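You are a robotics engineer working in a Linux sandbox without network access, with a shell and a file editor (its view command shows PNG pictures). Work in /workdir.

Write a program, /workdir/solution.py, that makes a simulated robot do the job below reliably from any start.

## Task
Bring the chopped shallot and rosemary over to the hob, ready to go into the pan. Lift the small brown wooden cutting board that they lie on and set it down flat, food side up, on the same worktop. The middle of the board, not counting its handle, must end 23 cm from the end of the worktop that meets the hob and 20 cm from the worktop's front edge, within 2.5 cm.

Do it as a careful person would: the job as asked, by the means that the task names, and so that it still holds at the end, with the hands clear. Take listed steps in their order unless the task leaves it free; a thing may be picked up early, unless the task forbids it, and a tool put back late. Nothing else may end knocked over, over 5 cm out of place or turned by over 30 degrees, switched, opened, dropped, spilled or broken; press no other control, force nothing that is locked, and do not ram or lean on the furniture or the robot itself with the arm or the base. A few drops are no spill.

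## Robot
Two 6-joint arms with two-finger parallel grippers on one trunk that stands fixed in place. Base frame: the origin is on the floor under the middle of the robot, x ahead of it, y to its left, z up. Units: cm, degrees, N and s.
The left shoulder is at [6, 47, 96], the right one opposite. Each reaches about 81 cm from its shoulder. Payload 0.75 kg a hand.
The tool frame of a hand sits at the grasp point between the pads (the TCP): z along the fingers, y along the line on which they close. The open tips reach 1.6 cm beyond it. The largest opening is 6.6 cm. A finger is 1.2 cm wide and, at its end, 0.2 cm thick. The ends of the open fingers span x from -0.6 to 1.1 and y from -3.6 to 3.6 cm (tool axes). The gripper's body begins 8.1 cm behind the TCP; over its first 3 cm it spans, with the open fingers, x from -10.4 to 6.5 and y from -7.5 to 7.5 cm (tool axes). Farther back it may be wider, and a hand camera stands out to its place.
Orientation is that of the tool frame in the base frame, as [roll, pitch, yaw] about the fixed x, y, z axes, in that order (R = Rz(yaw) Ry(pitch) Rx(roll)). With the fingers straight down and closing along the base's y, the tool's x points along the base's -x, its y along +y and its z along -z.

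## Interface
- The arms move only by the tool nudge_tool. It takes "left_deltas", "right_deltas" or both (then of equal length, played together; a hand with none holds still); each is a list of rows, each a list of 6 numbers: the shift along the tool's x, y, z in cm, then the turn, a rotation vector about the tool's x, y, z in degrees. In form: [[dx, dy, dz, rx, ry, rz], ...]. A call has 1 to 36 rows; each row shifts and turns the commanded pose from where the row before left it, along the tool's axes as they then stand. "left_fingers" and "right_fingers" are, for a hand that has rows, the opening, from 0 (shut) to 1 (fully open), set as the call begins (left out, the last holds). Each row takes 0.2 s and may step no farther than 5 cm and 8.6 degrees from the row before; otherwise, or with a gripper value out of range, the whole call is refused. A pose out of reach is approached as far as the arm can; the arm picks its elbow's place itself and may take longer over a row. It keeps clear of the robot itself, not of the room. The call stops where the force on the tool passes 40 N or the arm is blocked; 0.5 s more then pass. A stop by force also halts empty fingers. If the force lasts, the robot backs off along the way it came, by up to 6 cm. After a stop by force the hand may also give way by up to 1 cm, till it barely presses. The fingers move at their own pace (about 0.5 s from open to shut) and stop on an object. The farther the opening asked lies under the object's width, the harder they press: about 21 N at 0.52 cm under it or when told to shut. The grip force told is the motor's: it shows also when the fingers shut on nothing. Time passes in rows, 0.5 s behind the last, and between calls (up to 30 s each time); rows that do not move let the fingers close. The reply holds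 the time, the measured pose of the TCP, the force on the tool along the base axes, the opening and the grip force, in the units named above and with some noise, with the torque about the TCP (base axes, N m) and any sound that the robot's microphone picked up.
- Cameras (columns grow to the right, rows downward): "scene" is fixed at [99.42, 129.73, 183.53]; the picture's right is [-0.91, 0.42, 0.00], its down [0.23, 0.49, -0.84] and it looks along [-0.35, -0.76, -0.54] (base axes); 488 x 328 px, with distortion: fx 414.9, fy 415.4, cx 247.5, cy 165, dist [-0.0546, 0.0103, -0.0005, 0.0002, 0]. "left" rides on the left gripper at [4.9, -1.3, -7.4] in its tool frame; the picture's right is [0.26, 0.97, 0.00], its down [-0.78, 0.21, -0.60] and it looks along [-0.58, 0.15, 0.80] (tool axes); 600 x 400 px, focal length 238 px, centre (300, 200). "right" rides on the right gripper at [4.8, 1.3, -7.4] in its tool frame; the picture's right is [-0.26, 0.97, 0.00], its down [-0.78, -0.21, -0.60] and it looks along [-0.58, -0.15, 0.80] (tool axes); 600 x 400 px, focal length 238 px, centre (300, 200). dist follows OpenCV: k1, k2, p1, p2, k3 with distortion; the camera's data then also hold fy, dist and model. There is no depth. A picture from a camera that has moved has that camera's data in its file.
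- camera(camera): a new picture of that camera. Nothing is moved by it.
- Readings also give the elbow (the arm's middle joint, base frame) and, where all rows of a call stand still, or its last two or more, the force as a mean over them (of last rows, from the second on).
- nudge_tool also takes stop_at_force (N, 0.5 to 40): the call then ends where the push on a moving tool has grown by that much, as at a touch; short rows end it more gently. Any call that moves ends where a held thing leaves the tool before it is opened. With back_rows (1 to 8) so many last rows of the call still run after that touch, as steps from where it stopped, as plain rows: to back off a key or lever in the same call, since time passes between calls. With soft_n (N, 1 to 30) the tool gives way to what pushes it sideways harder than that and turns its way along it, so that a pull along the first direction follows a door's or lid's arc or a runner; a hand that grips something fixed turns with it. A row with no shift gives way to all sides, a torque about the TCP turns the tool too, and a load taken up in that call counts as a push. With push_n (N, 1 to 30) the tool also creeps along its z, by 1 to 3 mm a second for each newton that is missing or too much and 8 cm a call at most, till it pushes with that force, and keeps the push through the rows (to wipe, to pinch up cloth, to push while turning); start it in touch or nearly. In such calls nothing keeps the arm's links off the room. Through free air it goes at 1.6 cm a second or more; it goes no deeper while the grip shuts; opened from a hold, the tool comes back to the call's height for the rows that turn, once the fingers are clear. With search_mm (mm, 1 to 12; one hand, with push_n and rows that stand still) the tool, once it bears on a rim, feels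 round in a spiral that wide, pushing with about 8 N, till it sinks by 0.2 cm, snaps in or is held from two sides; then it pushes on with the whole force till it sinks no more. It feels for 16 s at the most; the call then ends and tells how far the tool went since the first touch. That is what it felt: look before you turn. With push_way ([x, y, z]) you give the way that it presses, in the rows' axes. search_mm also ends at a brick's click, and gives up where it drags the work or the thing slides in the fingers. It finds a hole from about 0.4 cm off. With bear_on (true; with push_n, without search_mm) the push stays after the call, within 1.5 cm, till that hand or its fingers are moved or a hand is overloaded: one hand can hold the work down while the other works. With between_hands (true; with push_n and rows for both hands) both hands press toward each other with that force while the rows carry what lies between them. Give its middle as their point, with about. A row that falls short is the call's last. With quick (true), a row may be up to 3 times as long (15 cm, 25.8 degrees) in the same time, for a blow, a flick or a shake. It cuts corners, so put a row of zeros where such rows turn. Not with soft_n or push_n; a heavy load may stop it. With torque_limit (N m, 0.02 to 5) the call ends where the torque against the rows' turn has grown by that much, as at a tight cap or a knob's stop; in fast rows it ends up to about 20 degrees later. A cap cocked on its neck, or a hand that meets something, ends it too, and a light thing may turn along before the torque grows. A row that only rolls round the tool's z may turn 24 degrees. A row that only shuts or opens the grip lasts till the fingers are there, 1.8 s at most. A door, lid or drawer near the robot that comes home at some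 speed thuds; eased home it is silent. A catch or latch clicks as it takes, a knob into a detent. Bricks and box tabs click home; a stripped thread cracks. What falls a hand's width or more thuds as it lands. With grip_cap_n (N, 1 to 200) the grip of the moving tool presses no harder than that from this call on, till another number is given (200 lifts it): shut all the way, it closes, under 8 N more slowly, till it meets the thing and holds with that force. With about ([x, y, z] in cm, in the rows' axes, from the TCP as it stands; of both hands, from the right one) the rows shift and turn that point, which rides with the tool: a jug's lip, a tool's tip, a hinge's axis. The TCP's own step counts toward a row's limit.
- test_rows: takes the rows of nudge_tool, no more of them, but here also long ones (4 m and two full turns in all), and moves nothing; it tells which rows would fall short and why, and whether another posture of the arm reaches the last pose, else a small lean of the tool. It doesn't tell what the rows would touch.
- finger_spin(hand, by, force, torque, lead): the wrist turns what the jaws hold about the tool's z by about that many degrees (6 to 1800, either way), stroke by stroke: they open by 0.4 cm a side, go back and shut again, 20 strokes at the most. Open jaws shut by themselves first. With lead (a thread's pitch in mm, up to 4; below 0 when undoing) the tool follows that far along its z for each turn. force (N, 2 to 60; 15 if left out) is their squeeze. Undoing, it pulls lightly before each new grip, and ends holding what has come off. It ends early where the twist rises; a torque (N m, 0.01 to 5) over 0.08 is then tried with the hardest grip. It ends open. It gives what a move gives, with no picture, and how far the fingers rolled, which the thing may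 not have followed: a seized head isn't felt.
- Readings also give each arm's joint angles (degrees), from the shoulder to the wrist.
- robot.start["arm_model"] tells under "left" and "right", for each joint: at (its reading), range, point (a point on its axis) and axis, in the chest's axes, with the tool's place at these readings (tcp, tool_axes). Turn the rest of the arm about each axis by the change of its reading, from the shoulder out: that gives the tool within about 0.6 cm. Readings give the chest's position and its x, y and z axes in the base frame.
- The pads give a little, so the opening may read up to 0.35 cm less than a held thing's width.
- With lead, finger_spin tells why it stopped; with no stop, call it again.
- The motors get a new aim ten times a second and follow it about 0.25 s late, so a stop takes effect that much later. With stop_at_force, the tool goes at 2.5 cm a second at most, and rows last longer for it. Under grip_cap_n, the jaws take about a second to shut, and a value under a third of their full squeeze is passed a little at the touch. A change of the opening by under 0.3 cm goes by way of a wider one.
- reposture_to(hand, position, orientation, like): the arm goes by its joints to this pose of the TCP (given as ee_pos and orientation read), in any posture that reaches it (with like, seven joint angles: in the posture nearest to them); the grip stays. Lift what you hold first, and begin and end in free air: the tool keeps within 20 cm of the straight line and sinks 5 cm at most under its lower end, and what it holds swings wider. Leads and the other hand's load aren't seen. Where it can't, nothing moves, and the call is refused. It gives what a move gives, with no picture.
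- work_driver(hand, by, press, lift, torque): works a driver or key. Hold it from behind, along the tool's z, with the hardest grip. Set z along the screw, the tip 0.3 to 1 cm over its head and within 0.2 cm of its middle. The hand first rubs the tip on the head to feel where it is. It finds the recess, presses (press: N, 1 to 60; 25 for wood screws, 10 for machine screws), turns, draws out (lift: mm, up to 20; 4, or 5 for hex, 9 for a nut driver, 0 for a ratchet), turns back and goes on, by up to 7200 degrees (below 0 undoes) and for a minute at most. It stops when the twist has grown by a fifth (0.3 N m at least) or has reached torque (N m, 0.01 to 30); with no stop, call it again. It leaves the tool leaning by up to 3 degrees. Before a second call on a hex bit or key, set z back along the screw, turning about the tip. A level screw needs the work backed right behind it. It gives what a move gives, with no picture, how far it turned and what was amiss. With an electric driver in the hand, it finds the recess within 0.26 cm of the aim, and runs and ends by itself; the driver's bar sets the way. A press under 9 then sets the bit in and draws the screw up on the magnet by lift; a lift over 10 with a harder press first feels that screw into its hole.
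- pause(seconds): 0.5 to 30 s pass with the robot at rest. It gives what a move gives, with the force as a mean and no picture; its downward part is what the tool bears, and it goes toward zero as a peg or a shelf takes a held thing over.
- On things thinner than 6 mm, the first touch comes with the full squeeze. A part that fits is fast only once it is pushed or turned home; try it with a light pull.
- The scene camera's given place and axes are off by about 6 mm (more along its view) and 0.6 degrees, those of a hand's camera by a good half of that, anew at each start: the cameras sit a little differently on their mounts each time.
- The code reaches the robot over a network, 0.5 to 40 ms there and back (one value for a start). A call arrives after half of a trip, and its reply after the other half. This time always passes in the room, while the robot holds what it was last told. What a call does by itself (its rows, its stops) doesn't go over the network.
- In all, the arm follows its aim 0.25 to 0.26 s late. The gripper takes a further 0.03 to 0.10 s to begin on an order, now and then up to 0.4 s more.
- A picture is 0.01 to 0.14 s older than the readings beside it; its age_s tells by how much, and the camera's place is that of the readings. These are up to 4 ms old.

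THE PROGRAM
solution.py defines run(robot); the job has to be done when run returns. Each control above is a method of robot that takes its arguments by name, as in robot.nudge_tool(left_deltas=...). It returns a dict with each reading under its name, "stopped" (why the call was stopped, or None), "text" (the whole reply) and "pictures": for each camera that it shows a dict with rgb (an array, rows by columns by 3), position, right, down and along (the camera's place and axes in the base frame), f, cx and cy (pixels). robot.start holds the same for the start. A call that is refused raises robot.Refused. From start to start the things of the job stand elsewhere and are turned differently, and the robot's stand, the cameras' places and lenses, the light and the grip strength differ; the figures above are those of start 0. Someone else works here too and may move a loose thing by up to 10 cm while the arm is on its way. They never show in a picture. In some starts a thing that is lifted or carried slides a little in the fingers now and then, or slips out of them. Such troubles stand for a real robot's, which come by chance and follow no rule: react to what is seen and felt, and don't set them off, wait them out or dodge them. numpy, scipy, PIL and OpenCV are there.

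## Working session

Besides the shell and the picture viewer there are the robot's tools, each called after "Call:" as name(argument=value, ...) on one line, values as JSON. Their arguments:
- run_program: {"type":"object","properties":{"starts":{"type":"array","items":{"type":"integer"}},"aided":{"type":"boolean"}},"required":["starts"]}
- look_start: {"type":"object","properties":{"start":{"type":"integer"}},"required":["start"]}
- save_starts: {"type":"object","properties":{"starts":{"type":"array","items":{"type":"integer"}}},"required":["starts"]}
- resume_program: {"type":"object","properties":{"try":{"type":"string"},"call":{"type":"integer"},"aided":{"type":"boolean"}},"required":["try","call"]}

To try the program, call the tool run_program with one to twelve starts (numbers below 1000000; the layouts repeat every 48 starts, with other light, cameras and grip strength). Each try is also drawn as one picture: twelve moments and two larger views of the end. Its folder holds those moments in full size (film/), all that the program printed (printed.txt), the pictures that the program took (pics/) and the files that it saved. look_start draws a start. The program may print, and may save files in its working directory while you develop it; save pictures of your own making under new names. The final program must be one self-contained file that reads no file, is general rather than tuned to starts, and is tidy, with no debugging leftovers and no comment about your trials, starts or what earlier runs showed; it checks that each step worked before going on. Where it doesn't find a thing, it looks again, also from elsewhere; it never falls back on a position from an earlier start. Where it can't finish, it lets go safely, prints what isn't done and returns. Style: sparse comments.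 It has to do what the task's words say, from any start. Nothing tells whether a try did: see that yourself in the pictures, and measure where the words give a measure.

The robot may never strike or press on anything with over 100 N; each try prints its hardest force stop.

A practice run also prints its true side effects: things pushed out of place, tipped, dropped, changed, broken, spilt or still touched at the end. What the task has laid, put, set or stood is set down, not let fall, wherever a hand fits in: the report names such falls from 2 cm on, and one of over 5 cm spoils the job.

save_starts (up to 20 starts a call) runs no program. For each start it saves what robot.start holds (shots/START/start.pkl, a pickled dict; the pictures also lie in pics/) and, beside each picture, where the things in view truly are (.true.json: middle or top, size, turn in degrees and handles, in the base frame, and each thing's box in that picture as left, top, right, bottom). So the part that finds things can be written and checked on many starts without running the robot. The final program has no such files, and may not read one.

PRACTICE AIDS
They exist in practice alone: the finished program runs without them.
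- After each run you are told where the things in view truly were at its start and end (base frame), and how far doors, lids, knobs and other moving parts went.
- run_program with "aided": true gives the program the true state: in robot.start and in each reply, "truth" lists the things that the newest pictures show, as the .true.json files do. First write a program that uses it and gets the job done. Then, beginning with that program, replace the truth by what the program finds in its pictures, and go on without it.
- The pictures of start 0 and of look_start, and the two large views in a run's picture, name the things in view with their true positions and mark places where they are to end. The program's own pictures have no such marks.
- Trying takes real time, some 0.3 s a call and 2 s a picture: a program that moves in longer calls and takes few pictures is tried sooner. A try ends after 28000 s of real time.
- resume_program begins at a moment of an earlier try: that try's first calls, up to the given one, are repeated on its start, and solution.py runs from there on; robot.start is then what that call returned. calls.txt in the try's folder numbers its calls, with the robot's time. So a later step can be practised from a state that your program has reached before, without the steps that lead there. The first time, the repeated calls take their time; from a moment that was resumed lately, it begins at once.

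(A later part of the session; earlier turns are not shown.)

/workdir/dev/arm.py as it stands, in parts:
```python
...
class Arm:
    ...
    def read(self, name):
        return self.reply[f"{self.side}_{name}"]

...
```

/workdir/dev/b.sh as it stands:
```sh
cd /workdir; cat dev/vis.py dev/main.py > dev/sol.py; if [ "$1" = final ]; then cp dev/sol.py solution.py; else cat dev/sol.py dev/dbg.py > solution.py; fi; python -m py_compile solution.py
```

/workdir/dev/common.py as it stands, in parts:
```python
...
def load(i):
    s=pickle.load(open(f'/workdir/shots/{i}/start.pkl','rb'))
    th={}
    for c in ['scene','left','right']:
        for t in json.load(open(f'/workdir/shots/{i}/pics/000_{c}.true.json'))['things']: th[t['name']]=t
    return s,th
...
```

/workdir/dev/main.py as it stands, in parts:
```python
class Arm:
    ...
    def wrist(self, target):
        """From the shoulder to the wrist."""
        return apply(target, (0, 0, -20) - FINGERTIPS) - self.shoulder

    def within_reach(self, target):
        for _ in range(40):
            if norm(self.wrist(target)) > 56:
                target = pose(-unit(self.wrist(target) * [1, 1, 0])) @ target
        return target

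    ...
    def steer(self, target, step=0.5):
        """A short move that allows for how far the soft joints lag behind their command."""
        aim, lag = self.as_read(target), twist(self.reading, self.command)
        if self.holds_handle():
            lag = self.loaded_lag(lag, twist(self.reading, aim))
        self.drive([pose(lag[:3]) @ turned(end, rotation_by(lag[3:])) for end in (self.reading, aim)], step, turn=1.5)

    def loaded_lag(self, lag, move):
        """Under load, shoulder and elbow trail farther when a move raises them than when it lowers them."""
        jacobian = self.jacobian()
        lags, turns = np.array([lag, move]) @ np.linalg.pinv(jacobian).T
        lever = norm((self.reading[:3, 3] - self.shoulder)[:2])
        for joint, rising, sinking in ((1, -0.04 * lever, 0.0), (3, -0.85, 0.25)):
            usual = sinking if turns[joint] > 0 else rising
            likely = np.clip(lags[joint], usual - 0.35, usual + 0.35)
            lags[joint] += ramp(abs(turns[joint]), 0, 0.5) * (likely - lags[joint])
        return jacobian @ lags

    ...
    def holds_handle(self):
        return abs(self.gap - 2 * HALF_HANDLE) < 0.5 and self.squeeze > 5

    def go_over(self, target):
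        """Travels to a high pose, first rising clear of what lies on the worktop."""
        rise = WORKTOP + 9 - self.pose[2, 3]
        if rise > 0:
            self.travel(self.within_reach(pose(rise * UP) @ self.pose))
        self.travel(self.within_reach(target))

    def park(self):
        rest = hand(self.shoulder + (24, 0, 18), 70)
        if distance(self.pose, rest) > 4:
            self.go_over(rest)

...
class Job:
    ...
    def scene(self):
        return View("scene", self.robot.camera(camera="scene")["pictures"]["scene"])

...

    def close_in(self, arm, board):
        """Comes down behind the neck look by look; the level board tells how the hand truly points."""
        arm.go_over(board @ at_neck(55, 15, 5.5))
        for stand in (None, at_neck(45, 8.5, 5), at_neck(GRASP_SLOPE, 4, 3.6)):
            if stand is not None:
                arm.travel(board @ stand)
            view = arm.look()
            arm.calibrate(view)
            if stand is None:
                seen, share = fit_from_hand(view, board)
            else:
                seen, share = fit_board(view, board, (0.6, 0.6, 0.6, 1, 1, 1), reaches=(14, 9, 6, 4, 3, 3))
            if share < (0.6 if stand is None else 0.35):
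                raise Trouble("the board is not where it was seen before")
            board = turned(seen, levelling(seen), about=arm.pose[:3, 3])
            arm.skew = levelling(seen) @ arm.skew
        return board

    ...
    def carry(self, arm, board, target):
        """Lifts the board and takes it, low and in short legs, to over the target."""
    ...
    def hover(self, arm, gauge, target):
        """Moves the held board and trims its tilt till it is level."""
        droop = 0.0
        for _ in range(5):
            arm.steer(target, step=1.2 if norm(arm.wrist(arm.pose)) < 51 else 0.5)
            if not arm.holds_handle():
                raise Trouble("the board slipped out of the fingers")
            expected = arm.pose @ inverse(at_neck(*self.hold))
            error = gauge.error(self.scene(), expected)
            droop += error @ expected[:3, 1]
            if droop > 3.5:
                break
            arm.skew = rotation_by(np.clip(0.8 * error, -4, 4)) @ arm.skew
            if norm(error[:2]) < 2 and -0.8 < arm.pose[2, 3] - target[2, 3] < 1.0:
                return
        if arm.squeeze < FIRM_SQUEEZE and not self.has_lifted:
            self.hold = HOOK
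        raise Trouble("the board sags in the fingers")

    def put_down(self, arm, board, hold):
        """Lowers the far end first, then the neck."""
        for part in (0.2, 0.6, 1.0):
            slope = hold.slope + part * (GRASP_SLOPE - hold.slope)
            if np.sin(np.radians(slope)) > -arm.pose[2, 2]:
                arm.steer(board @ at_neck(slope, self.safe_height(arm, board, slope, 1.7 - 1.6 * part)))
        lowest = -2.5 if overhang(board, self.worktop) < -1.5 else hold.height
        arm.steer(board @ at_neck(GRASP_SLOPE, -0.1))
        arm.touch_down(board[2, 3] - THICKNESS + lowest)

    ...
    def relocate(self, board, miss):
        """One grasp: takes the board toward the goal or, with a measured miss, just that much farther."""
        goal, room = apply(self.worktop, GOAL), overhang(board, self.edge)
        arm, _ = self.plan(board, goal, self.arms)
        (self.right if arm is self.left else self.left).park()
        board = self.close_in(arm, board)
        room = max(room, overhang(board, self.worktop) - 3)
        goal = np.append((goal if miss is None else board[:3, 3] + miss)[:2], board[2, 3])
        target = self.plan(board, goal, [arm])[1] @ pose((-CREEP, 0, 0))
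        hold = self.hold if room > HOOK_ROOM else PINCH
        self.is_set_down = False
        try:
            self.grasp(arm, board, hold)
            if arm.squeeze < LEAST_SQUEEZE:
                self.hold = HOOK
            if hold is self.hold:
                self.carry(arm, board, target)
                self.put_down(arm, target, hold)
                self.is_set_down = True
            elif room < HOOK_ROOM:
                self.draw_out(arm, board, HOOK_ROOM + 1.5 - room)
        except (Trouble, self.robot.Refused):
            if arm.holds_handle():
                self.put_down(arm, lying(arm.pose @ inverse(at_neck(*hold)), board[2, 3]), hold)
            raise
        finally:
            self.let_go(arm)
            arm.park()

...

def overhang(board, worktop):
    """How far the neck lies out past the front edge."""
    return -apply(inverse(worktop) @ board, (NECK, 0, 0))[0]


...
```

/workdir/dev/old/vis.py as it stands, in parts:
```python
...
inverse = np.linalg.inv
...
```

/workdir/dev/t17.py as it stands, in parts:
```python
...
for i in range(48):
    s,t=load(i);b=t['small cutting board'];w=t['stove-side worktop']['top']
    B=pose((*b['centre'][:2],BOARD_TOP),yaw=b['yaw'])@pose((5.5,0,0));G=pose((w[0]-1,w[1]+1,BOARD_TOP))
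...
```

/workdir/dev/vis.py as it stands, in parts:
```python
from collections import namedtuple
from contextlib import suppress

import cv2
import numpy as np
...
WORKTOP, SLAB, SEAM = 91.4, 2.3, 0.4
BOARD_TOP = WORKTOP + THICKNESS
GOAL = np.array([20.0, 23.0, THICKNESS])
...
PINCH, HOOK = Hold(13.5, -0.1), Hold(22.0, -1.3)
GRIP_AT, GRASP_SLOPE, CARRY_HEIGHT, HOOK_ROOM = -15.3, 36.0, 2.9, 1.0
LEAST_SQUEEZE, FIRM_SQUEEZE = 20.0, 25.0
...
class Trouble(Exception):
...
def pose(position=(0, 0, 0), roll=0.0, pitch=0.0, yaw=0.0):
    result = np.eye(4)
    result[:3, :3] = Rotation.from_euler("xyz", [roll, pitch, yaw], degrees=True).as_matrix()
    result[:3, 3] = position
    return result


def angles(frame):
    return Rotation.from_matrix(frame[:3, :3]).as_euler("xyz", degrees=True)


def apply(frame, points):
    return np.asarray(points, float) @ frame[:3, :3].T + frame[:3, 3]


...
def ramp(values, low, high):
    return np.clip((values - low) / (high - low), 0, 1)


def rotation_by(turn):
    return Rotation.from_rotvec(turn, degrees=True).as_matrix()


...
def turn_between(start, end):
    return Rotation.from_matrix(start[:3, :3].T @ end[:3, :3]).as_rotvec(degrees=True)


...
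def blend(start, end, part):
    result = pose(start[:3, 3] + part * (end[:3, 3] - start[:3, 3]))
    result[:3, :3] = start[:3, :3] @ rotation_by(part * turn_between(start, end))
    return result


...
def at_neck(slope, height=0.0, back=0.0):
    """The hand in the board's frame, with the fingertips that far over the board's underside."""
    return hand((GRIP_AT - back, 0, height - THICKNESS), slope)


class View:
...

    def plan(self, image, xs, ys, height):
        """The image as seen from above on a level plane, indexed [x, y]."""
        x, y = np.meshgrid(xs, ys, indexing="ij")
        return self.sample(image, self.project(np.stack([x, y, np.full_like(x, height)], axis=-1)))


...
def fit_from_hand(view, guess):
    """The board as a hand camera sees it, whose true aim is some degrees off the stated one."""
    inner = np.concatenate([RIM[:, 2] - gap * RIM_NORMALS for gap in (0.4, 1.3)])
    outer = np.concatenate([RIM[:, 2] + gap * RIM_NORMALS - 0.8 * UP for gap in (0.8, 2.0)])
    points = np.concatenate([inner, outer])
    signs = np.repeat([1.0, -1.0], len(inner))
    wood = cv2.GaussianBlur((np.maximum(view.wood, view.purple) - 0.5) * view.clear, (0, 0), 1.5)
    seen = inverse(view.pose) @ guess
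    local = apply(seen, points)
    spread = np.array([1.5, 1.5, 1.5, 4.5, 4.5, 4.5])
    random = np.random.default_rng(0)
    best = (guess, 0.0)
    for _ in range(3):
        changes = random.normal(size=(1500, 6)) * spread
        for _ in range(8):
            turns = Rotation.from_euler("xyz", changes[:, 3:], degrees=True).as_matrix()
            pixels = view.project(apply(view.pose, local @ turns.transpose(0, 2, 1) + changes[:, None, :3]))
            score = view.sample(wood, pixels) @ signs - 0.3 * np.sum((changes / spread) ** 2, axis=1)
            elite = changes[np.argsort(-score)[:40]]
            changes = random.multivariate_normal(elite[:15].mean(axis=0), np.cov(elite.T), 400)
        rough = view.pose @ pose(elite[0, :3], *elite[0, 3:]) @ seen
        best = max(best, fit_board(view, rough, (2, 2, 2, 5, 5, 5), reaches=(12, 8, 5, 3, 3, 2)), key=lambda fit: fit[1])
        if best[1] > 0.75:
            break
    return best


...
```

```bash
cd /workdir/dev && cp main.py main_v2.py && python - <<'EOF'
s=open('main.py').read()
old=s[s.index("        for joint, rising, sinking in ((1,"):s.index("        return jacobian @ lags")]
new='''        for joint, rising, sinking in ((1, -0.036 * lever, -0.5), (3, -0.6, 0.0)):
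            needed = max(lags[joint], sinking) if turns[joint] > 0 else min(lags[joint], rising)
            lags[joint] += ramp(abs(turns[joint]), 0, 0.5) * (needed - lags[joint])
'''
s=s.replace(old,new)
s=s.replace('''        for _ in range(8):
            if self.support''','''        for _ in range(12):
            if self.support''')
s=s.replace('''    def within_reach(self, target):''','''    def span(self, board):
        """How far the arm is stretched while it carries the board there."""
        return norm(self.wrist(board @ at_neck(PINCH.slope, CARRY_HEIGHT)))

    def within_reach(self, target):''')
old=s[s.index("    def plan(self"):s.index("    def close_in(")]
new='''    def other(self, arm):
        return self.right if arm is self.left else self.left

    def plan(self, board, goal, arms):
        """The arm and the resting pose that strain least; if need be, a stop where the other arm takes over."""
        options = []
        for arm, part, turn in product(arms, (1.0, 0.8, 0.6, 0.45, 0.3, 0.2), range(-32, 33, 4)):
            target = pose(blend(board, pose(goal), part)[:3, 3], yaw=angles(self.worktop)[2] + turn)
            first, middle, last = (arm.span(blend(board, target, way)) for way in (0, 0.5, 1))
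            # Folding a stretched, loaded arm meets so much friction that it trips the force stop.
            jams = first > 48 and first - min(middle, last) > 2
            if 11 < min(first, middle, last) and max(first, middle, last) < 58.5 and not jams:
                cost = 3 * strain(first) + 2 * strain(middle) + 2 * strain(last) + 0.04 * turn_between(board, target)[2] ** 2
                if part < 1:
                    cost += 1000 + 3 * strain(self.other(arm).span(target) + 6)
                options.append((cost, arm, target))
        if not options:
            raise Trouble("the board's handle is out of reach")
        return min(options, key=lambda option: option[0])[1:]

'''
s=s.replace(old,new)
s=s.replace("(self.right if arm is self.left else self.left).park()","self.other(arm).park()")
s=s.replace('''def overhang(board, worktop):''','''def strain(span):
    return (span - np.clip(span, 27, 48)) ** 2


def overhang(board, worktop):''')
old=s[s.index("        droop = 0.0\n"):s.index("    def put_down(")]
new='''        droop = 0.0
        for _ in range(5):
            arm.steer(target, step=1.2)
            if not arm.holds_handle():
                raise Trouble("the board slipped out of the fingers")
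            expected = arm.pose @ inverse(at_neck(*self.hold))
            error = gauge.error(self.scene(), expected)
            droop += error @ expected[:3, 1]
            if droop > 4.5:
                if arm.squeeze < FIRM_SQUEEZE and not self.has_lifted:
                    self.hold = HOOK
                raise Trouble("the board sags in the fingers")
            arm.skew = rotation_by(np.clip(0.8 * error, -4, 4)) @ arm.skew
            if norm(error[:2]) < 2 and -0.8 < arm.pose[2, 3] - target[2, 3] < 1.0:
                break

'''
s=s.replace(old,new)
open('main.py','w').write(s)
v=open('vis.py').read()
v=v.replace("from contextlib import suppress\n","from contextlib import suppress\nfrom itertools import product\n")
open('vis.py','w').write(v)
EOF
sh b.sh; sed -n '/def hover/,/def put_down/p' main_v1.py; cat > t18.py <<'EOF'
import numpy as np,time
from common import load
from sol import *
rng=np.random.default_rng(0)
for i in range(48):
    s,t=load(i);b=t['small cutting board'];w=t['stove-side worktop']['top']
    class R: start=s
    j=Job(R);j.worktop=pose((w[0]-21,w[1]-22,WORKTOP));G=apply(j.worktop,GOAL)
    outs=[]
    for d in ((0,0),(0,10),(0,-10),(10,0)):
        B=pose((*np.add(b['centre'][:2],d),BOARD_TOP),yaw=b['yaw'])@pose((5.5,0,0));out=''
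        for k in range(4):
            try: arm,T=j.plan(B,G,j.arms)
            except Trouble: out+='XXX';break
            out+='%s%d>%d@%d '%(arm.side[0].upper(),arm.span(B),arm.span(T),round(angles(T)[2]));B=T
            if norm(T[:3,3]-G)<.1: break
        if d==(0,0) or len(out)>14 or 'X' in out: outs.append(out)
    print(i,'| '.join(outs))
EOF
python t18.py
```

```text
    def hover(self, arm, gauge, target):
        """Moves the held board and trims its tilt till it is level."""
        for _ in range(4):
            arm.steer(target, step=1.2)
            if not arm.holds_handle():
                break
            expected = arm.pose @ inverse(at_neck(CARRY_SLOPE))
            error = gauge.error(self.scene(), expected)
            arm.skew = Rotation.from_rotvec(np.clip(0.8 * error, -3, 3), degrees=True).as_matrix() @ arm.skew
            if norm(error[:2]) < 2 and abs(arm.pose[2, 3] - target[2, 3]) < 0.7:
                return
        raise Trouble("the board slipped in the fingers")

    def put_down(self, arm, board):
0 L29>57@-32 
1 R39>21@-32 | L45>50@-8 R44>21@-32 
2 L35>51@-32 
3 L43>47@-20 
4 L43>50@-32 
5 L30>53@-32 
6 L36>53@-32 
7 L35>55@-32 
8 L29>50@-32 
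9 R40>25@-24 | L43>50@-8 R43>25@-24 
10 L34>53@-32 
11 L35>55@-32 
12 L30>50@-32 
13 L40>49@-24 
14 L34>47@-20 
15 L42>52@4 R45>26@-16 | L33>51@-4 R45>26@-16 | L46>53@-20 R45>29@-20 
16 L38>53@-32 
17 L33>47@-4 
18 L31>50@-32 
19 L39>47@-20 
20 L36>50@-28 
21 R45>30@0 
22 L29>53@-32 
23 L31>51@-32 
24 R46>25@-24 | L37>51@0 R42>25@-24 
25 R52>52@-32 
26 L30>49@-24 
27 L47>55@-32 
28 L36>55@-32 
29 L32>48@-12 
30 L37>50@-28 
31 L48>53@-32 
32 L37>47@-20 
33 L39>55@-32 
34 L39>47@-20 
35 L39>51@-32 
36 L36>49@-24 
37 L38>50@-28 
38 L39>47@-20 
39 L37>47@-20 
40 L40>50@-32 
41 L37>50@-28 
42 L17>39@0 | XXX
43 L33>50@-32 
44 L27>49@-24 
45 L32>49@-24 
46 L38>50@-28 
47 L40>53@-32 
```

```bash
cd /workdir/dev && sed -i 's/if 11 < min(first, middle, last) and max(first, middle, last) < 58.5 and not jams:/if min(middle, last) > 11 and max(first, middle, last) < 58.5 and not jams:/' main.py && sh b.sh
```

```text
(no output)
```

Call:
run_program(starts=[5,149,15,24,25], aided=true)

```text
start 5: the program ran to its end; ended at 425 s after 304 calls; force stops 2, the hardest at 40 N; side effects: none; picture: runs/027_start5/film.png
truly, at the start (base frame, cm): small cutting board middle [43.2, 17.9, 92.2], turned 0.0 degrees; stove-side worktop top [66.0, -18.0, 91.4], turned -90.0 degrees
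truly, at the end (base frame, cm): small cutting board middle [61.1, -12.6, 92.2], turned -31.0 degrees; stove-side worktop top [66.0, -18.0, 91.4], turned -90.0 degrees; roast potato piece middle [50.5, -50.5, 93.4], turned -84.0 degrees; roast potato piece middle [52.2, -50.9, 93.6], turned -33.0 degrees; roast potato piece middle [49.4, -53.1, 93.5], turned -90.0 degrees; roast potato piece middle [54.7, -49.3, 93.6], turned -90.0 degrees; roast potato piece middle [51.7, -52.6, 93.4], turned -89.0 degrees; roast potato piece middle [53.6, -51.4, 93.2], turned -89.0 degrees; roast potato piece middle [56.2, -50.4, 94.2], turned -81.0 degrees; roast potato piece middle [57.4, -49.7, 93.3], turned -91.0 degrees; roast potato piece middle [51.0, -55.2, 93.2], turned -90.0 degrees; roast potato piece middle [55.8, -51.4, 93.2], turned -90.0 degrees; roast potato piece middle [53.5, -54.0, 93.6], turned -90.0 degrees; roast potato piece middle [53.1, -55.6, 93.5], turned -64.0 degrees; roast potato piece middle [57.4, -52.8, 93.4], turned -90.0 degrees; roast potato piece middle [56.4, -55.0, 95.2], turned -87.0 degrees
truly, parts that move: cutlery drawer slides from 0 (shut) to 420 (open) mm: 0 at the start, 0 to 0 on the way, 0 at the end
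Looking again: the left arm did not get where it was sent.
Looking again: the left arm was stopped (stopped in row 7 (left hand): the force on the tool passed its limit at 40 N (the readings are from after the stop); the commanded pose is now the measured one).
Looking again: the board sags in the fingers.
Looking again: the left arm was stopped (stopped in row 4 (left hand): the force on the tool passed its limit at 40 N (the readings are from after the stop); the commanded pose is now the measured one).
Looking again: the board sags in the fingers.
The board lies by the hob, 2.0 cm from the asked place.

start 149: the program ran to its end; ended at 284 s after 208 calls; force stops 0; side effects: none; picture: runs/027_start149/film.png
truly, at the start (base frame, cm): small cutting board middle [43.2, 17.9, 92.2], turned 0.0 degrees; stove-side worktop top [66.0, -18.0, 91.4], turned -90.0 degrees
truly, at the end (base frame, cm): small cutting board middle [60.2, -13.8, 92.2], turned -25.0 degrees; stove-side worktop top [66.0, -18.0, 91.4], turned -90.0 degrees; roast potato piece middle [50.5, -50.5, 93.4], turned -84.0 degrees; roast potato piece middle [52.2, -50.9, 93.6], turned -33.0 degrees; roast potato piece middle [49.4, -53.1, 93.5], turned -90.0 degrees; roast potato piece middle [54.7, -49.3, 93.6], turned -90.0 degrees; roast potato piece middle [51.7, -52.6, 93.4], turned -89.0 degrees; roast potato piece middle [53.6, -51.4, 93.2], turned -89.0 degrees; roast potato piece middle [56.2, -50.5, 94.2], turned -81.0 degrees; roast potato piece middle [57.4, -49.7, 93.3], turned -91.0 degrees; roast potato piece middle [51.0, -55.2, 93.2], turned -90.0 degrees; roast potato piece middle [55.8, -51.4, 93.2], turned -90.0 degrees; roast potato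 piece middle [53.5, -54.0, 93.6], turned -90.0 degrees; roast potato piece middle [53.1, -55.6, 93.5], turned -64.0 degrees; roast potato piece middle [57.3, -52.8, 93.4], turned -90.0 degrees; roast potato piece middle [56.4, -55.0, 95.2], turned -87.0 degrees
truly, parts that move: cutlery drawer slides from 0 (shut) to 420 (open) mm: 0 at the start, 0 to 0 on the way, 0 at the end
Looking again: the left arm did not get where it was sent.
The board lies by the hob, 1.0 cm from the asked place.

start 15: the program ran to its end; ended at 150 s after 117 calls; force stops 2, the hardest at 40 N; side effects: none; picture: runs/027_start15/film.png
truly, at the start (base frame, cm): small cutting board middle [49.3, 6.5, 92.2], turned 0.0 degrees; stove-side worktop top [51.0, -33.0, 91.4], turned -90.0 degrees; trivet middle [66.0, 72.0, 92.3], turned -90.0 degrees; nylon spatula middle [64.2, 38.2, 91.9], turned -76.0 degrees; cutlery drawer middle [52.3, -29.2, 77.5], slid to 0.0 (shut 0.0, open 42.0)
truly, at the end (base frame, cm): small cutting board middle [44.7, -30.8, 92.2], turned -20.0 degrees; stove-side worktop top [51.0, -33.0, 91.4], turned -90.0 degrees; roast potato piece middle [35.5, -65.5, 93.4], turned -84.0 degrees; roast potato piece middle [39.7, -64.3, 93.6], turned -90.0 degrees; nylon spatula middle [64.2, 38.2, 91.9], turned -76.0 degrees; roast potato piece middle [37.2, -65.9, 93.6], turned -33.0 degrees; roast potato piece middle [41.2, -65.4, 94.2], turned -81.0 degrees; roast potato piece middle [42.4, -64.7, 93.3], turned -91.0 degrees; roast potato piece middle [38.6, -66.4, 93.2], turned -89.0 degrees; roast potato piece middle [34.4, -68.1, 93.5], turned -90.0 degrees; roast potato piece middle [36.7, -67.6, 93.4], turned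 -89.0 degrees
truly, parts that move: cutlery drawer slides from 0 (shut) to 420 (open) mm: 0 at the start, 0 to 0 on the way, 0 at the end
The board lies by the hob, 0.7 cm from the asked place.

start 24: the program ran to its end; ended at 95 s after 76 calls; force stops 0; side effects: none; picture: runs/027_start24/film.png
truly, at the start (base frame, cm): small cutting board middle [37.4, -0.4, 92.2], turned 0.0 degrees; stove-side worktop top [46.0, -38.0, 91.4], turned -90.0 degrees; nylon spatula middle [59.2, 33.1, 91.9], turned -76.0 degrees; trivet middle [61.0, 67.0, 92.3], turned -90.0 degrees
truly, at the end (base frame, cm): small cutting board middle [40.4, -34.0, 92.2], turned -28.0 degrees; stove-side worktop top [46.0, -38.0, 91.4], turned -90.0 degrees; nylon spatula middle [59.2, 33.1, 91.9], turned -76.0 degrees; roast potato piece middle [30.5, -70.5, 93.4], turned -84.0 degrees; roast potato piece middle [34.7, -69.3, 93.6], turned -90.0 degrees; roast potato piece middle [32.2, -70.9, 93.6], turned -33.0 degrees; roast potato piece middle [36.2, -70.5, 94.2], turned -81.0 degrees; roast potato piece middle [37.4, -69.7, 93.3], turned -91.0 degrees; roast potato piece middle [33.6, -71.4, 93.2], turned -89.0 degrees; roast potato piece middle [29.4, -73.1, 93.5], turned -90.0 degrees; roast potato piece middle [31.7, -72.6, 93.4], turned -89.0 degrees; trivet middle [61.0, 67.0, 92.3], turned -90.0 degrees; roast potato piece middle [42.7, -69.6, 93.2], turned -90.0 degrees; roast potato piece middle [40.3, -71.0, 93.5], turned -89.0 degrees; roast potato piece middle [42.2, -70.9, 93.9], turned -140.0 degrees; roast potato piece middle [33.5, -74.0, 93.6], turned -90.0 degrees
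truly, parts that move: cutlery drawer slides from 0 (shut) to 420 (open) mm: 0 at the start, 0 to 0 on the way, 0 at the end
The board lies by the hob, 0.4 cm from the asked place.

start 25: the program ran to its end; ended at 105 s after 78 calls; force stops 1, the hardest at 40 N; side effects: none; picture: runs/027_start25/film.png
truly, at the start (base frame, cm): small cutting board middle [56.9, 1.8, 92.2], turned 0.0 degrees; stove-side worktop top [66.0, -23.0, 91.4], turned -90.0 degrees; roast potato piece middle [50.5, -55.5, 93.4], turned -84.0 degrees
truly, at the end (base frame, cm): small cutting board middle [60.9, -19.2, 92.2], turned -29.0 degrees; stove-side worktop top [66.0, -23.0, 91.4], turned -90.0 degrees; roast potato piece middle [50.5, -55.5, 93.4], turned -84.0 degrees; roast potato piece middle [52.2, -55.9, 93.6], turned -33.0 degrees; roast potato piece middle [54.7, -54.3, 93.6], turned -90.0 degrees; roast potato piece middle [49.4, -58.1, 93.5], turned -90.0 degrees; roast potato piece middle [51.7, -57.6, 93.4], turned -89.0 degrees; roast potato piece middle [56.2, -55.5, 94.2], turned -81.0 degrees; roast potato piece middle [53.6, -56.4, 93.2], turned -89.0 degrees; roast potato piece middle [57.4, -54.7, 93.3], turned -91.0 degrees; roast potato piece middle [55.8, -56.4, 93.2], turned -90.0 degrees; roast potato piece middle [51.0, -60.2, 93.2], turned -90.0 degrees; roast potato piece middle [53.5, -59.0, 93.6], turned -90.0 degrees; roast potato piece middle [53.1, -60.6, 93.5], turned -64.0 degrees; roast potato piece middle [57.3, -57.8, 93.4], turned -90.0 degrees; roast potato piece middle [56.4, -60.0, 95.2], turned -87.0 degrees
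truly, parts that move: cutlery drawer slides from 0 (shut) to 420 (open) mm: 0 at the start, 0 to 0 on the way, 0 at the end
Looking again: the right arm was stopped (stopped in row 4 (right hand): the force on the tool passed its limit at 40 N (the readings are from after the stop); the commanded pose is now the measured one).
The board lies by the hob, 0.8 cm from the asked place.
```

```bash
cd /workdir/dev && cat > v.sh <<'EOF'
grep -v " camera " /workdir/runs/$1/log.txt | grep -v "mount_shift\|> lag\|> fit \|> fit_from" | tr -s ' ' | sed 's/go_over.//; s/carry.hover.steer/hov/; s/\[ /[/g' | sed -E 's/ J \[(-?[0-9]+) (-?[0-9]+) 0 (-?[0-9]+) (-?[0-9]+) (-?[0-9]+) (-?[0-9]+)\]/ J\1,\2,\3,\4,\5,\6/' | cut -c1-165
EOF
sh v.sh 027_start5 | grep -v "close_in/\|park/\|grasp/steer\|grasp/touch\|let_go/steer\|> close_in\|put_down/touch" | sed -n '10,120p'
```

```text
21 l let_go/fingers [33. 15.9 91.8][2.9 32.5 -3.4] F [0 0 3] g 6.57 0.0 T[43.6, 17.7, 92.2] y1.0 f0.0 t0.0 J73,8,126,-77,54,121
 > find_board [48. 17.5 93.1][0. 0. 0.2]
 > plan left[64.6 -16.7 93.1][0. 0. -31.5]
 > plan left[64.6 -16.7 93.9][0. 0. -31.5]
38 l grasp/fingers [33.3 15.7 90.5][3.1 32.7 -2.4] F [-3 2 3] g 4.41 20.3 T[43.7, 17.7, 92.2] y1.0 f-0.1 t0.1 J73,10,126,-78,54,123
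40 l carry/steer [34.8 15.7 92.6][3.3 25.7 -2.9] F [2 -10 -6] g 4.42 20.2 T[45.2, 17.8, 93.5] y1.0 f0.0 t2.5 J72,10,126,-85,58,127
41 l hov [36.4 15.7 94.8][3.5 19.3 -3.4] F [1 -4 -8] g 4.38 20.0 T[46.7, 18.0, 96.6] y1.0 f3.6 t5.1 J71,10,126,-92,61,130
 > error [-1.19 -1.96 5.07]
43 l hov [36.3 15.8 94.5][4.6 20.3 -5.9] F [3 -16 -14] g 4.38 20.4 T[46.7, 17.5, 96.3] y-2.0 f3.5 t4.6 J70,9,128,-94,58,129
 > error [-0.77 -1.02 1.31]
45 l hov [39.4 9.8 94.2][5.9 22.8 -14.2] F [-8 13 -3] g 4.38 19.9 T[50.0, 9.8, 95.6] y-11.0 f2.6 t4.1 J66,15,118,-98,47,122
 > error [0.2 -0.36 0.09]
47 l hov [39.8 9.5 94.3][5. 22.7 -14.7] F [-4 5 -11] g 4.38 20.2 T[50.4, 9.5, 95.8] y-12.0 f3.0 t4.1 J66,15,117,-98,46,122
 > error [-0. -0.11 0.03]
49 l hov [43.2 3.9 93.8][5.1 23.4 -20.6] F [-9 12 -2] g 4.38 20.5 T[53.7, 2.8, 95.3] y-18.0 f2.4 t3.7 J63,23,105,-99,38,116
 > error [-0.24 0.41 -0.35]
51 l hov [43.2 3.7 93.9][5.5 23.6 -21. ] F [-4 5 -11] g 4.38 19.8 T[53.8, 2.6, 95.3] y-18.0 f2.2 t3.8 J62,23,104,-99,38,115
 > error [-0.21 0.26 -0.04]
53 l hov [43.4 3.8 94.1][5.5 23. -20.5] F [5 -8 -14] g 4.38 20.0 T[53.9, 2.8, 95.6] y-18.0 f2.7 t4.0 J62,23,104,-99,38,116
 > error [0.01 0.13 -0.1 ]
55 l hov [43.3 3.8 94.9][4.9 22.4 -20.5] F [5 -9 -14] g 4.38 19.9 T[53.8, 2.8, 96.5] y-18.0 f3.9 t4.5 J63,22,104,-99,39,116
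 > error [-0.3 0.02 -0.03]
57 l hov [46.6 -2.5 93.5][6.4 23.7 -27. ] F [-10 16 -2] g 4.38 19.5 T[56.8, -4.8, 95.0] y-25.0 f1.9 t3.7 J60,32,88,-95,30,104
 > error [-0.31 -0.29 0.26]
59 l hov [47. -2.1 93.3][6.3 24.7 -26.7] F [-5 4 -11] g 4.39 19.9 T[57.3, -4.4, 94.7] y-25.0 f1.2 t3.6 J60,32,88,-93,30,102
 > error [-0.03 -0.42 0.03]
61 l hov [47.1 -2.4 93.6][5.8 24.6 -27.3] F [1 -3 -19] g 4.38 20.1 T[57.4, -4.6, 95.0] y-25.0 f1.7 t3.8 J60,32,88,-92,29,102
62 l put_down/steer [47.3 -2.6 94. ][4.9 25.5 -27.8] F [2 -4 -17] g 4.38 20.0 T[57.5, -4.9, 95.2] y-25.0 f1.7 t4.2 J59,32,86,-88,28,98
63 l put_down/steer [47.4 -2.6 94.9][5.3 30. -27.2] F [-1 0 -11] g 4.38 20.5 T[57.5, -5.2, 95.1] y-26.0 f0.0 t5.8 J59,32,82,-70,29,79
64 l put_down/steer [47.5 -2.7 95.6][3.8 34.7 -27.8] F [-10 17 -3] g 4.38 20.2 T[57.5, -5.4, 95.6] y-25.0 f0.0 t6.6 J58,32,78,-54,31,64
65 l put_down/steer [47.2 -2.8 92.2][4.8 37.4 -26.3] F [-10 16 -2] g 4.38 19.7 T[57.3, -5.6, 93.4] y-25.0 f0.0 t2.2 J58,35,77,-53,32,65
71 l let_go/fingers [47.3 -3.6 91.8][4.6 35.7 -27.1] F [-9 10 7] g 6.55 0.0 T[57.8, -5.9, 92.2] y-24.0 f0.0 t0.0 J59,36,77,-57,30,68
 > find_board [61.5 -8.9 93.1][0. 0. -24.1]
 > plan left[64.6 -16.7 93.1][0. 0. -31.5]
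 > plan left[64.6 -16.7 93.6][0. 0. -31.5]
89 l grasp/fingers [48.1 -3.8 91.7][5.2 32.3 -26.2] F [-8 11 6] g 4.4 20.8 T[58.4, -6.3, 92.2] y-24.0 f0.0 t0.0 J59,37,77,-67,30,77
90 l draw_out/steer [48. -3.4 91.8][5.6 33.8 -25.8] F [3 -2 -8] g 4.39 19.6 T[58.3, -6.0, 92.3] y-25.0 f0.0 t0.0 J59,37,77,-63,30,73
91 l draw_out/steer [45.2 -3. 92. ][5.8 34.5 -24.6] F [13 -20 -8] g 4.39 20.1 T[55.6, -5.4, 92.4] y-23.0 f0.0 t0.3 J61,34,81,-65,33,78
92 l draw_out/steer [41.6 -3.4 93. ][5.7 33.2 -25.8] F [10 -16 -10] g 4.39 19.8 T[52.0, -5.9, 93.1] y-23.0 f0.0 t1.6 J65,30,86,-69,35,84
93 l draw_out/steer [41.4 -3.5 91.8][6.3 33.2 -25.4] F [-1 2 6] g 4.42 20.1 T[51.8, -5.9, 92.2] y-24.0 f0.0 t0.0 J66,31,87,-71,35,86
94 l let_go/fingers [41.3 -3.6 91.6][7.6 33.3 -25.7] F [0 3 4] g 6.61 0.0 T[51.8, -5.9, 92.2] y-24.0 f0.0 t0.0 J66,32,87,-72,34,85
 > find_board [55.5 -9.4 93.1][0. 0. -23.4]
 > plan left[64.6 -16.7 93.1][0. 0. -31.5]
 > plan left[64.6 -16.7 93.6][0. 0. -31.5]
110 l grasp/fingers [41.7 -3.6 90.1][5.4 33.6 -25.4] F [-3 8 2] g 4.23 19.9 T[51.9, -5.9, 92.2] y-24.0 f0.0 t0.0 J65,33,87,-73,34,90
112 l carry/steer [42. -3.1 90.3][6.5 27.8 -24.9] F [9 -20 -15] g 4.23 20.7 T[52.3, -5.3, 92.5] y-23.0 f0.0 t0.4 J66,33,91,-88,35,104
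113 l hov [41.7 -3.4 90.8][6. 24.9 -25.5] F [-2 3 -2] g 4.23 20.1 T[52.0, -5.5, 93.4] y-24.0 f0.2 t2.0 J66,33,92,-94,37,110
 TEXT stopped in row 7 (left hand): the force on the tool passed its limit at 40 N (the readings are from after the stop); the commanded pose is now the measured one
114 l put_down/steer [41.9 -3.5 91.1][6.3 28.4 -24.9] F [1 -5 -19] g 4.23 19.7 T[52.2, -5.7, 92.9] y-24.0 f0.0 t1.3 J66,33,89,-85,36,100
115 l put_down/steer [42.2 -3.8 93.3][5.1 32.1 -25.5] F [1 0 -15] g 4.23 20.0 T[52.4, -6.2, 94.4] y-24.0 f0.0 t4.3 J65,31,85,-70,35,85
116 l put_down/steer [42.2 -3.6 93.1][5.8 32.1 -25.3] F [-2 4 0] g 4.23 19.8 T[52.4, -6.0, 94.2] y-24.0 f0.0 t3.9 J65,31,85,-71,35,85
123 l let_go/fingers [42. -3.7 90.5][4.2 32.1 -25.6] F [0 -5 4] g 6.57 0.1 T[52.3, -6.0, 92.2] y-24.0 f0.0 t0.0 J65,33,87,-76,34,93
 > find_board [56. -9.4 93.1][0. 0. -23.9]
 > plan left[64.6 -16.7 93.1][0. 0. -31.5]
 > plan left[64.6 -16.7 93.6][0. 0. -31.5]
140 l grasp/fingers [42.4 -3.9 90.8][5.3 32.5 -25.8] F [-9 12 8] g 4.41 19.6 T[52.8, -6.4, 92.2] y-24.0 f0.0 t0.0 J65,34,86,-74,34,89
142 l carry/steer [42.4 -3.8 93.5][5. 25. -26.7] F [11 -20 -10] g 4.39 20.3 T[53.0, -6.1, 94.0] y-24.0 f0.0 t3.6 J66,31,90,-89,35,103
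143 l hov [42.3 -3.5 94. ][4.6 20.1 -26.6] F [11 -19 -13] g 4.39 20.1 T[52.9, -5.6, 93.9] y-23.0 f0.0 t3.4 J66,31,93,-100,38,114
 > error [1.79 3.83 -0.07]
145 l hov [42.4 -3.7 95. ][4.7 15.9 -27.3] F [8 -18 -12] g 4.37 18.9 T[53.0, -5.6, 94.1] y-24.0 f0.0 t3.7 J66,31,94,-108,40,121
 > error [2.21 5.4 -0.23]
147 l put_down/steer [42.3 -3.7 94.8][4.7 16.6 -26.9] F [-8 16 0] g 4.41 19.6 T[52.9, -5.7, 93.8] y-24.0 f0.0 t3.2 J66,31,94,-107,40,120
148 l put_down/steer [42.5 -3.6 92.7][4.7 24.1 -26.8] F [-9 17 0] g 4.41 20.3 T[53.0, -5.8, 92.4] y-24.0 f0.0 t0.4 J66,32,91,-94,35,108
149 l put_down/steer [42.6 -3.6 92.5][5.2 29.4 -25.7] F [-4 10 -1] g 4.41 20.4 T[53.0, -5.9, 92.2] y-23.0 f0.0 t0.0 J65,32,87,-79,34,94
150 l put_down/steer [42.6 -3.7 92.5][5.2 29.3 -25.9] F [-2 2 9] g 4.41 20.2 T[53.0, -6.0, 92.2] y-23.0 f0.0 t0.0 J65,32,87,-80,34,94
153 l let_go/fingers [42.4 -3.8 91.5][5.7 29.2 -26.2] F [-1 -1 7] g 6.59 0.1 T[53.1, -6.0, 92.2] y-23.0 f0.0 t0.0 J65,33,88,-82,34,96
 > find_board [56.9 -9.3 93.1][0. 0. -22.9]
 > plan left[64.6 -16.7 93.1][0. 0. -31.5]
 > plan left[64.6 -16.7 93.6][0. 0. -31.5]
171 l grasp/fingers [43.3 -3.9 91.8][5.2 32.8 -24.9] F [-6 8 6] g 4.38 19.7 T[53.7, -6.3, 92.2] y-23.0 f0.0 t0.0 J64,34,83,-70,34,85
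172 l draw_out/steer [43.1 -3.8 92.6][5. 33.4 -24.8] F [2 -2 -13] g 4.38 20.1 T[53.5, -6.2, 92.8] y-23.0 f0.0 t1.1 J64,33,83,-67,35,82
173 l draw_out/steer [41.9 -3.7 93.4][4.8 33. -24.9] F [12 -19 -9] g 4.39 20.2 T[52.3, -6.1, 93.3] y-23.0 f0.0 t2.1 J66,31,84,-68,36,84
174 l draw_out/steer [41.6 -3.8 93.2][4.7 32.1 -24.9] F [4 -3 3] g 4.39 19.7 T[52.1, -6.2, 93.1] y-23.0 f0.0 t1.8 J66,31,85,-71,36,87
175 l let_go/fingers [41.4 -4. 93.1][5.3 31.9 -25.3] F [2 -3 4] g 6.58 0.1 T[52.0, -6.1, 92.2] y-23.0 f0.0 t0.0 J66,31,86,-72,36,87
 > find_board [55.7 -9.5 93.1][0. 0. -22.4]
 > plan left[64.6 -16.7 93.1][0. 0. -31.5]
 > plan left[64.6 -16.7 93.7][0. 0. -31.5]
192 l grasp/fingers [41.9 -4.1 90.3][5.3 33.1 -24.3] F [-8 13 4] g 4.4 20.4 T[52.2, -6.3, 92.2] y-23.0 f0.0 t0.0 J66,34,84,-72,36,89
194 l carry/steer [42. -4.2 92.7][4.8 25.8 -25.2] F [9 -21 -12] g 4.36 20.2 T[52.5, -6.2, 93.7] y-23.0 f0.0 t2.9 J66,33,88,-87,36,102
195 l hov [42. -3.8 92.9][5.6 20.7 -25.5] F [13 -29 -21] g 4.38 19.8 T[52.5, -5.7, 94.9] y-23.0 f2.1 t3.1 J67,32,92,-99,39,113
 > error [-1.24 -1.68 0.02]
197 l hov [42. -4.2 93.5][6.5 21.2 -25. ] F [9 -19 -31] g 4.38 20.1 T[52.4, -6.1, 95.3] y-23.0 f2.6 t3.4 J67,32,90,-96,39,109
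198 l put_down/steer [41.9 -4.2 93.4][5.4 22.1 -24.9] F [1 -1 -2] g 4.38 20.0 T[52.3, -6.0, 95.0] y-22.0 f2.4 t3.1 J67,32,90,-94,39,109
 TEXT stopped in row 4 (left hand): the force on the tool passed its limit at 40 N (the readings are from after the stop); the commanded pose is now the measured one
199 l let_go/fingers [41.9 -4.3 93.5][6.1 21.5 -25.1] F [1 -3 1] g 6.55 0.2 T[52.7, -6.3, 92.2] y-22.0 f0.0 t0.0 J67,32,90,-95,39,109
 > find_board [56.5 -9.5 93.1][0. 0. -22.1]
 > plan left[64.6 -16.7 93.1][0. 0. -31.5]
 > plan left[64.6 -16.7 93.7][0. 0. -31.5]
217 l grasp/fingers [42.6 -4.7 90.8][4.6 31.9 -24.6] F [-11 9 13] g 4.39 19.8 T[53.1, -6.8, 92.2] y-22.0 f0.0 t0.0 J65,35,83,-73,35,90
219 l carry/steer [42.8 -4.4 93.2][5. 25.1 -25.1] F [9 -21 -10] g 4.39 19.8 T[53.5, -6.5, 93.8] y-23.0 f0.0 t3.1 J66,33,87,-87,36,101
220 l hov [42.8 -3.8 93.8][4.1 20.2 -24.8] F [9 -21 -14] g 4.33 19.1 T[53.6, -5.5, 93.8] y-22.0 f0.0 t3.2 J66,32,90,-98,39,113
 > error [1.23 2.67 0.24]
222 l hov [42.8 -4. 94.8][4.7 17. -25.7] F [9 -21 -13] g 4.4 20.0 T[53.4, -5.7, 94.1] y-22.0 f0.0 t3.7 J66,32,91,-104,40,117
 > error [1.85 4.94 0.01]
224 l put_down/steer [42.7 -4. 94.7][4.6 17.6 -25.6] F [-8 16 0] g 4.4 20.1 T[53.3, -5.8, 93.9] y-22.0 f0.0 t3.3 J67,32,91,-102,40,116
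225 l put_down/steer [42.8 -4.1 92.7][4.7 25.2 -24.7] F [-9 15 0] g 4.4 20.5 T[53.4, -6.0, 92.5] y-22.0 f0.0 t0.6 J66,33,87,-88,36,103
226 l put_down/steer [43. -4. 92.3][5. 30.3 -24.4] F [-9 14 2] g 4.4 20.1 T[53.5, -6.1, 92.2] y-22.0 f0.0 t0.0 J65,33,84,-76,35,91
227 l put_down/steer [43. -4. 92.3][5. 30.5 -24.3] F [-7 16 3] g 4.39 19.6 T[53.6, -6.1, 92.2] y-22.0 f0.0 t0.0 J65,33,84,-75,35,90
232 l let_go/fingers [42.9 -4.6 91.7][5.4 29.4 -25.3] F [-4 6 9] g 6.58 0.0 T[53.8, -6.4, 92.2] y-22.0 f0.0 t0.0 J65,34,84,-79,35,93
 > find_board [57.6 -9.5 93.1][0. 0. -21.5]
 > plan left[64.6 -16.7 93.1][0. 0. -31.5]
 > plan left[64.6 -16.7 93.7][0. 0. -31.5]
249 l grasp/fingers [43.8 -4.4 91.8][5.3 32.7 -23.2] F [-8 10 6] g 4.4 19.8 T[54.3, -6.6, 92.2] y-22.0 f0.0 t0.0 J64,36,80,-68,36,84
250 l draw_out/steer [43.8 -4.4 92.4][5.2 33.1 -23.5] F [2 -5 -12] g 4.4 19.8 T[54.2, -6.6, 92.7] y-22.0 f0.0 t0.8 J64,35,80,-66,37,81
251 l draw_out/steer [41.9 -4.3 93.2][5. 33.2 -23. ] F [10 -21 -8] g 4.41 20.1 T[52.4, -6.4, 93.1] y-21.0 f0.0 t1.7 J66,33,81,-66,39,83
252 l draw_out/steer [41.6 -4.2 92.5][5.1 32.7 -23.1] F [1 -3 3] g 4.41 20.2 T[52.1, -6.2, 92.7] y-21.0 f0.0 t0.9 J66,33,83,-69,38,86
253 l let_go/fingers [41.3 -4.4 92.5][5.7 32.6 -23.5] F [0 3 3] g 6.61 0.0 T[52.1, -6.2, 92.2] y-21.0 f0.0 t0.0 J67,33,83,-70,38,86
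 > find_board [55.9 -9.5 93.1][0. 0. -20.8]
 > plan left[64.6 -16.7 93.1][0. 0. -31.5]
 > plan left[64.6 -16.7 93.7][0. 0. -31.5]
270 l grasp/fingers [42. -4.5 90.5][4.6 32.5 -23.2] F [-3 1 6] g 4.37 19.9 T[52.3, -6.4, 92.2] y-21.0 f0.0 t0.0 J66,35,83,-72,37,90
```

```bash
cd /workdir/dev && cat > t19.py <<'EOF'
import sys,re,numpy as np
L=open(f'../runs/{sys.argv[1]}/log.txt').read().split('\n')
R=[tuple(map(int,a.split('-'))) for a in sys.argv[2:]]
for n,l in enumerate(L):
    m=re.match(r'(\d+) (.) (\S+) \[(.*?)\]\[(.*?)\] F \[(.*?)\].* f(\S+) t(\S+)',l)
    if m and any(a<=int(m[1])<=b for a,b in R) and '> lag' in L[n+1]:
        a=[np.array(x.split(),float) for x in re.findall(r'\[(.*?)\]',L[n+1])]
        print(m[1],m[3][:9],'z',m[4].split()[2],'F',','.join(m[6].split()),'f',m[7],'J2 %d dq %.1f lag %.1f | J4 %d dq %.1f lag %.1f'%(a[2][1],a[1][1],a[0][1],a[2][2],a[1][2],a[0][2]))
EOF
python t19.py 027_start5 33-70 106-122 188-197
```

```text
33 grasp/ste z 93.8 F -4,9,3 f 0.0 J2 5 dq 4.1 lag -0.6 | J4 125 dq 0.1 lag -0.2
34 grasp/ste z 93.3 F -4,4,3 f 0.0 J2 6 dq 1.0 lag -0.5 | J4 125 dq 0.0 lag -0.3
35 grasp/ste z 91.5 F -4,-3,7 f 0.0 J2 9 dq 2.9 lag -0.5 | J4 125 dq 0.1 lag 0.2
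36 grasp/ste z 91. F -1,-3,6 f 0.0 J2 10 dq 0.7 lag -0.4 | J4 126 dq 0.4 lag 0.3
37 grasp/tou z 90.6 F -2,-3,7 f -0.1 J2 10 dq 0.5 lag -0.3 | J4 126 dq 0.3 lag 0.2
40 carry/ste z 92.6 F 2,-10,-6 f 0.0 J2 10 dq 0.0 lag -2.4 | J4 126 dq 0.4 lag -0.1
41 carry/hov z 94.8 F 1,-4,-8 f 3.6 J2 10 dq 0.0 lag -2.4 | J4 126 dq 0.1 lag -0.2
43 carry/hov z 94.5 F 3,-16,-14 f 3.5 J2 9 dq -1.5 lag -3.6 | J4 128 dq 1.8 lag 0.1
45 carry/hov z 94.2 F -8,13,-3 f 2.6 J2 15 dq 5.9 lag -1.2 | J4 118 dq -10.4 lag -0.9
47 carry/hov z 94.3 F -4,5,-11 f 3.0 J2 15 dq 0.1 lag -2.9 | J4 117 dq -0.6 lag -0.6
49 carry/hov z 93.8 F -9,12,-2 f 2.4 J2 23 dq 8.0 lag -1.8 | J4 105 dq -12.5 lag -0.8
51 carry/hov z 93.9 F -4,5,-11 f 2.2 J2 23 dq 0.0 lag -3.2 | J4 104 dq -0.3 lag -0.7
53 carry/hov z 94.1 F 5,-8,-14 f 2.7 J2 23 dq 0.0 lag -4.4 | J4 104 dq -0.1 lag -0.4
55 carry/hov z 94.9 F 5,-9,-14 f 3.9 J2 22 dq -0.8 lag -4.7 | J4 104 dq 0.0 lag -0.2
57 carry/hov z 93.5 F -10,16,-2 f 1.9 J2 32 dq 10.2 lag -2.0 | J4 88 dq -15.8 lag -0.6
59 carry/hov z 93.3 F -5,4,-11 f 1.2 J2 32 dq 0.0 lag -3.9 | J4 88 dq -0.3 lag -0.4
62 put_down/ z 94. F 2,-4,-17 f 1.7 J2 32 dq -0.1 lag 0.1 | J4 86 dq -1.5 lag -0.4
63 put_down/ z 94.9 F -1,0,-11 f 0.0 J2 32 dq -0.4 lag 1.3 | J4 82 dq -4.3 lag 0.1
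64 put_down/ z 95.6 F -10,17,-3 f 0.0 J2 32 dq 0.0 lag 3.6 | J4 78 dq -4.3 lag 0.3
65 put_down/ z 92.2 F -10,16,-2 f 0.0 J2 35 dq 3.3 lag 3.5 | J4 77 dq -0.6 lag 0.8
66 put_down/ z 91.9 F -6,10,2 f 0.0 J2 35 dq 0.4 lag 3.5 | J4 77 dq -0.1 lag 1.0
67 put_down/ z 91.8 F -7,8,4 f 0.0 J2 36 dq 0.2 lag 3.6 | J4 77 dq 0.0 lag 1.3
68 put_down/ z 91.8 F -4,4,4 f 0.0 J2 36 dq 0.2 lag 3.8 | J4 77 dq 0.0 lag 1.6
69 put_down/ z 91.8 F -9,12,7 f 0.0 J2 36 dq 0.1 lag 4.0 | J4 77 dq 0.0 lag 1.9
106 grasp/ste z 93.1 F -7,14,2 f 0.0 J2 28 dq 3.8 lag -0.5 | J4 90 dq -1.3 lag -1.2
107 grasp/ste z 93. F -7,16,0 f 0.0 J2 30 dq 2.4 lag -0.9 | J4 86 dq -3.8 lag -0.3
108 grasp/ste z 91.9 F -4,-2,7 f 0.0 J2 32 dq 1.5 lag -0.5 | J4 86 dq 0.2 lag 0.3
109 grasp/ste z 90.3 F -4,3,4 f 0.0 J2 33 dq 1.3 lag -0.7 | J4 87 dq 0.5 lag 0.0
112 carry/ste z 90.3 F 9,-20,-15 f 0.0 J2 33 dq -0.2 lag -5.0 | J4 91 dq 4.0 lag 0.5
114 put_down/ z 91.1 F 1,-5,-19 f 0.0 J2 33 dq -0.2 lag -3.9 | J4 89 dq -2.8 lag -0.5
115 put_down/ z 93.3 F 1,0,-15 f 0.0 J2 31 dq -1.9 lag -2.7 | J4 85 dq -4.2 lag -0.5
116 put_down/ z 93.1 F -2,4,0 f 0.0 J2 31 dq -0.1 lag 0.5 | J4 85 dq 0.5 lag 0.2
117 put_down/ z 93. F 2,-4,4 f 0.0 J2 31 dq 0.1 lag 0.9 | J4 86 dq 0.3 lag 0.2
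118 put_down/ z 92.5 F 1,-3,4 f 0.0 J2 32 dq 0.4 lag 0.8 | J4 86 dq 0.2 lag 0.4
119 put_down/ z 92.1 F 1,-3,3 f 0.0 J2 32 dq 0.4 lag 0.8 | J4 86 dq 0.2 lag 0.4
120 put_down/ z 91.6 F -1,-2,4 f 0.0 J2 32 dq 0.6 lag 0.7 | J4 86 dq 0.1 lag 0.6
121 put_down/ z 91. F 2,-4,4 f 0.0 J2 33 dq 0.4 lag 0.7 | J4 86 dq 0.3 lag 0.2
122 put_down/ z 90.6 F -1,-4,4 f 0.0 J2 33 dq 0.5 lag 0.7 | J4 86 dq 0.1 lag 0.4
188 grasp/ste z 93. F -8,14,3 f 0.0 J2 31 dq 1.7 lag 0.9 | J4 85 dq -2.2 lag -0.5
189 grasp/ste z 91.1 F -7,12,3 f 0.0 J2 34 dq 2.7 lag 0.8 | J4 85 dq -0.5 lag -0.4
190 grasp/ste z 91. F -7,9,4 f 0.0 J2 34 dq 0.2 lag 1.1 | J4 85 dq 0.0 lag -0.3
191 grasp/tou z 90.4 F -9,14,4 f 0.0 J2 34 dq 0.7 lag 0.8 | J4 84 dq -0.2 lag -0.0
194 carry/ste z 92.7 F 9,-21,-12 f 0.0 J2 33 dq -1.9 lag -3.0 | J4 88 dq 3.5 lag 0.6
195 carry/hov z 92.9 F 13,-29,-21 f 2.1 J2 32 dq -0.1 lag -4.8 | J4 92 dq 3.6 lag 0.5
```

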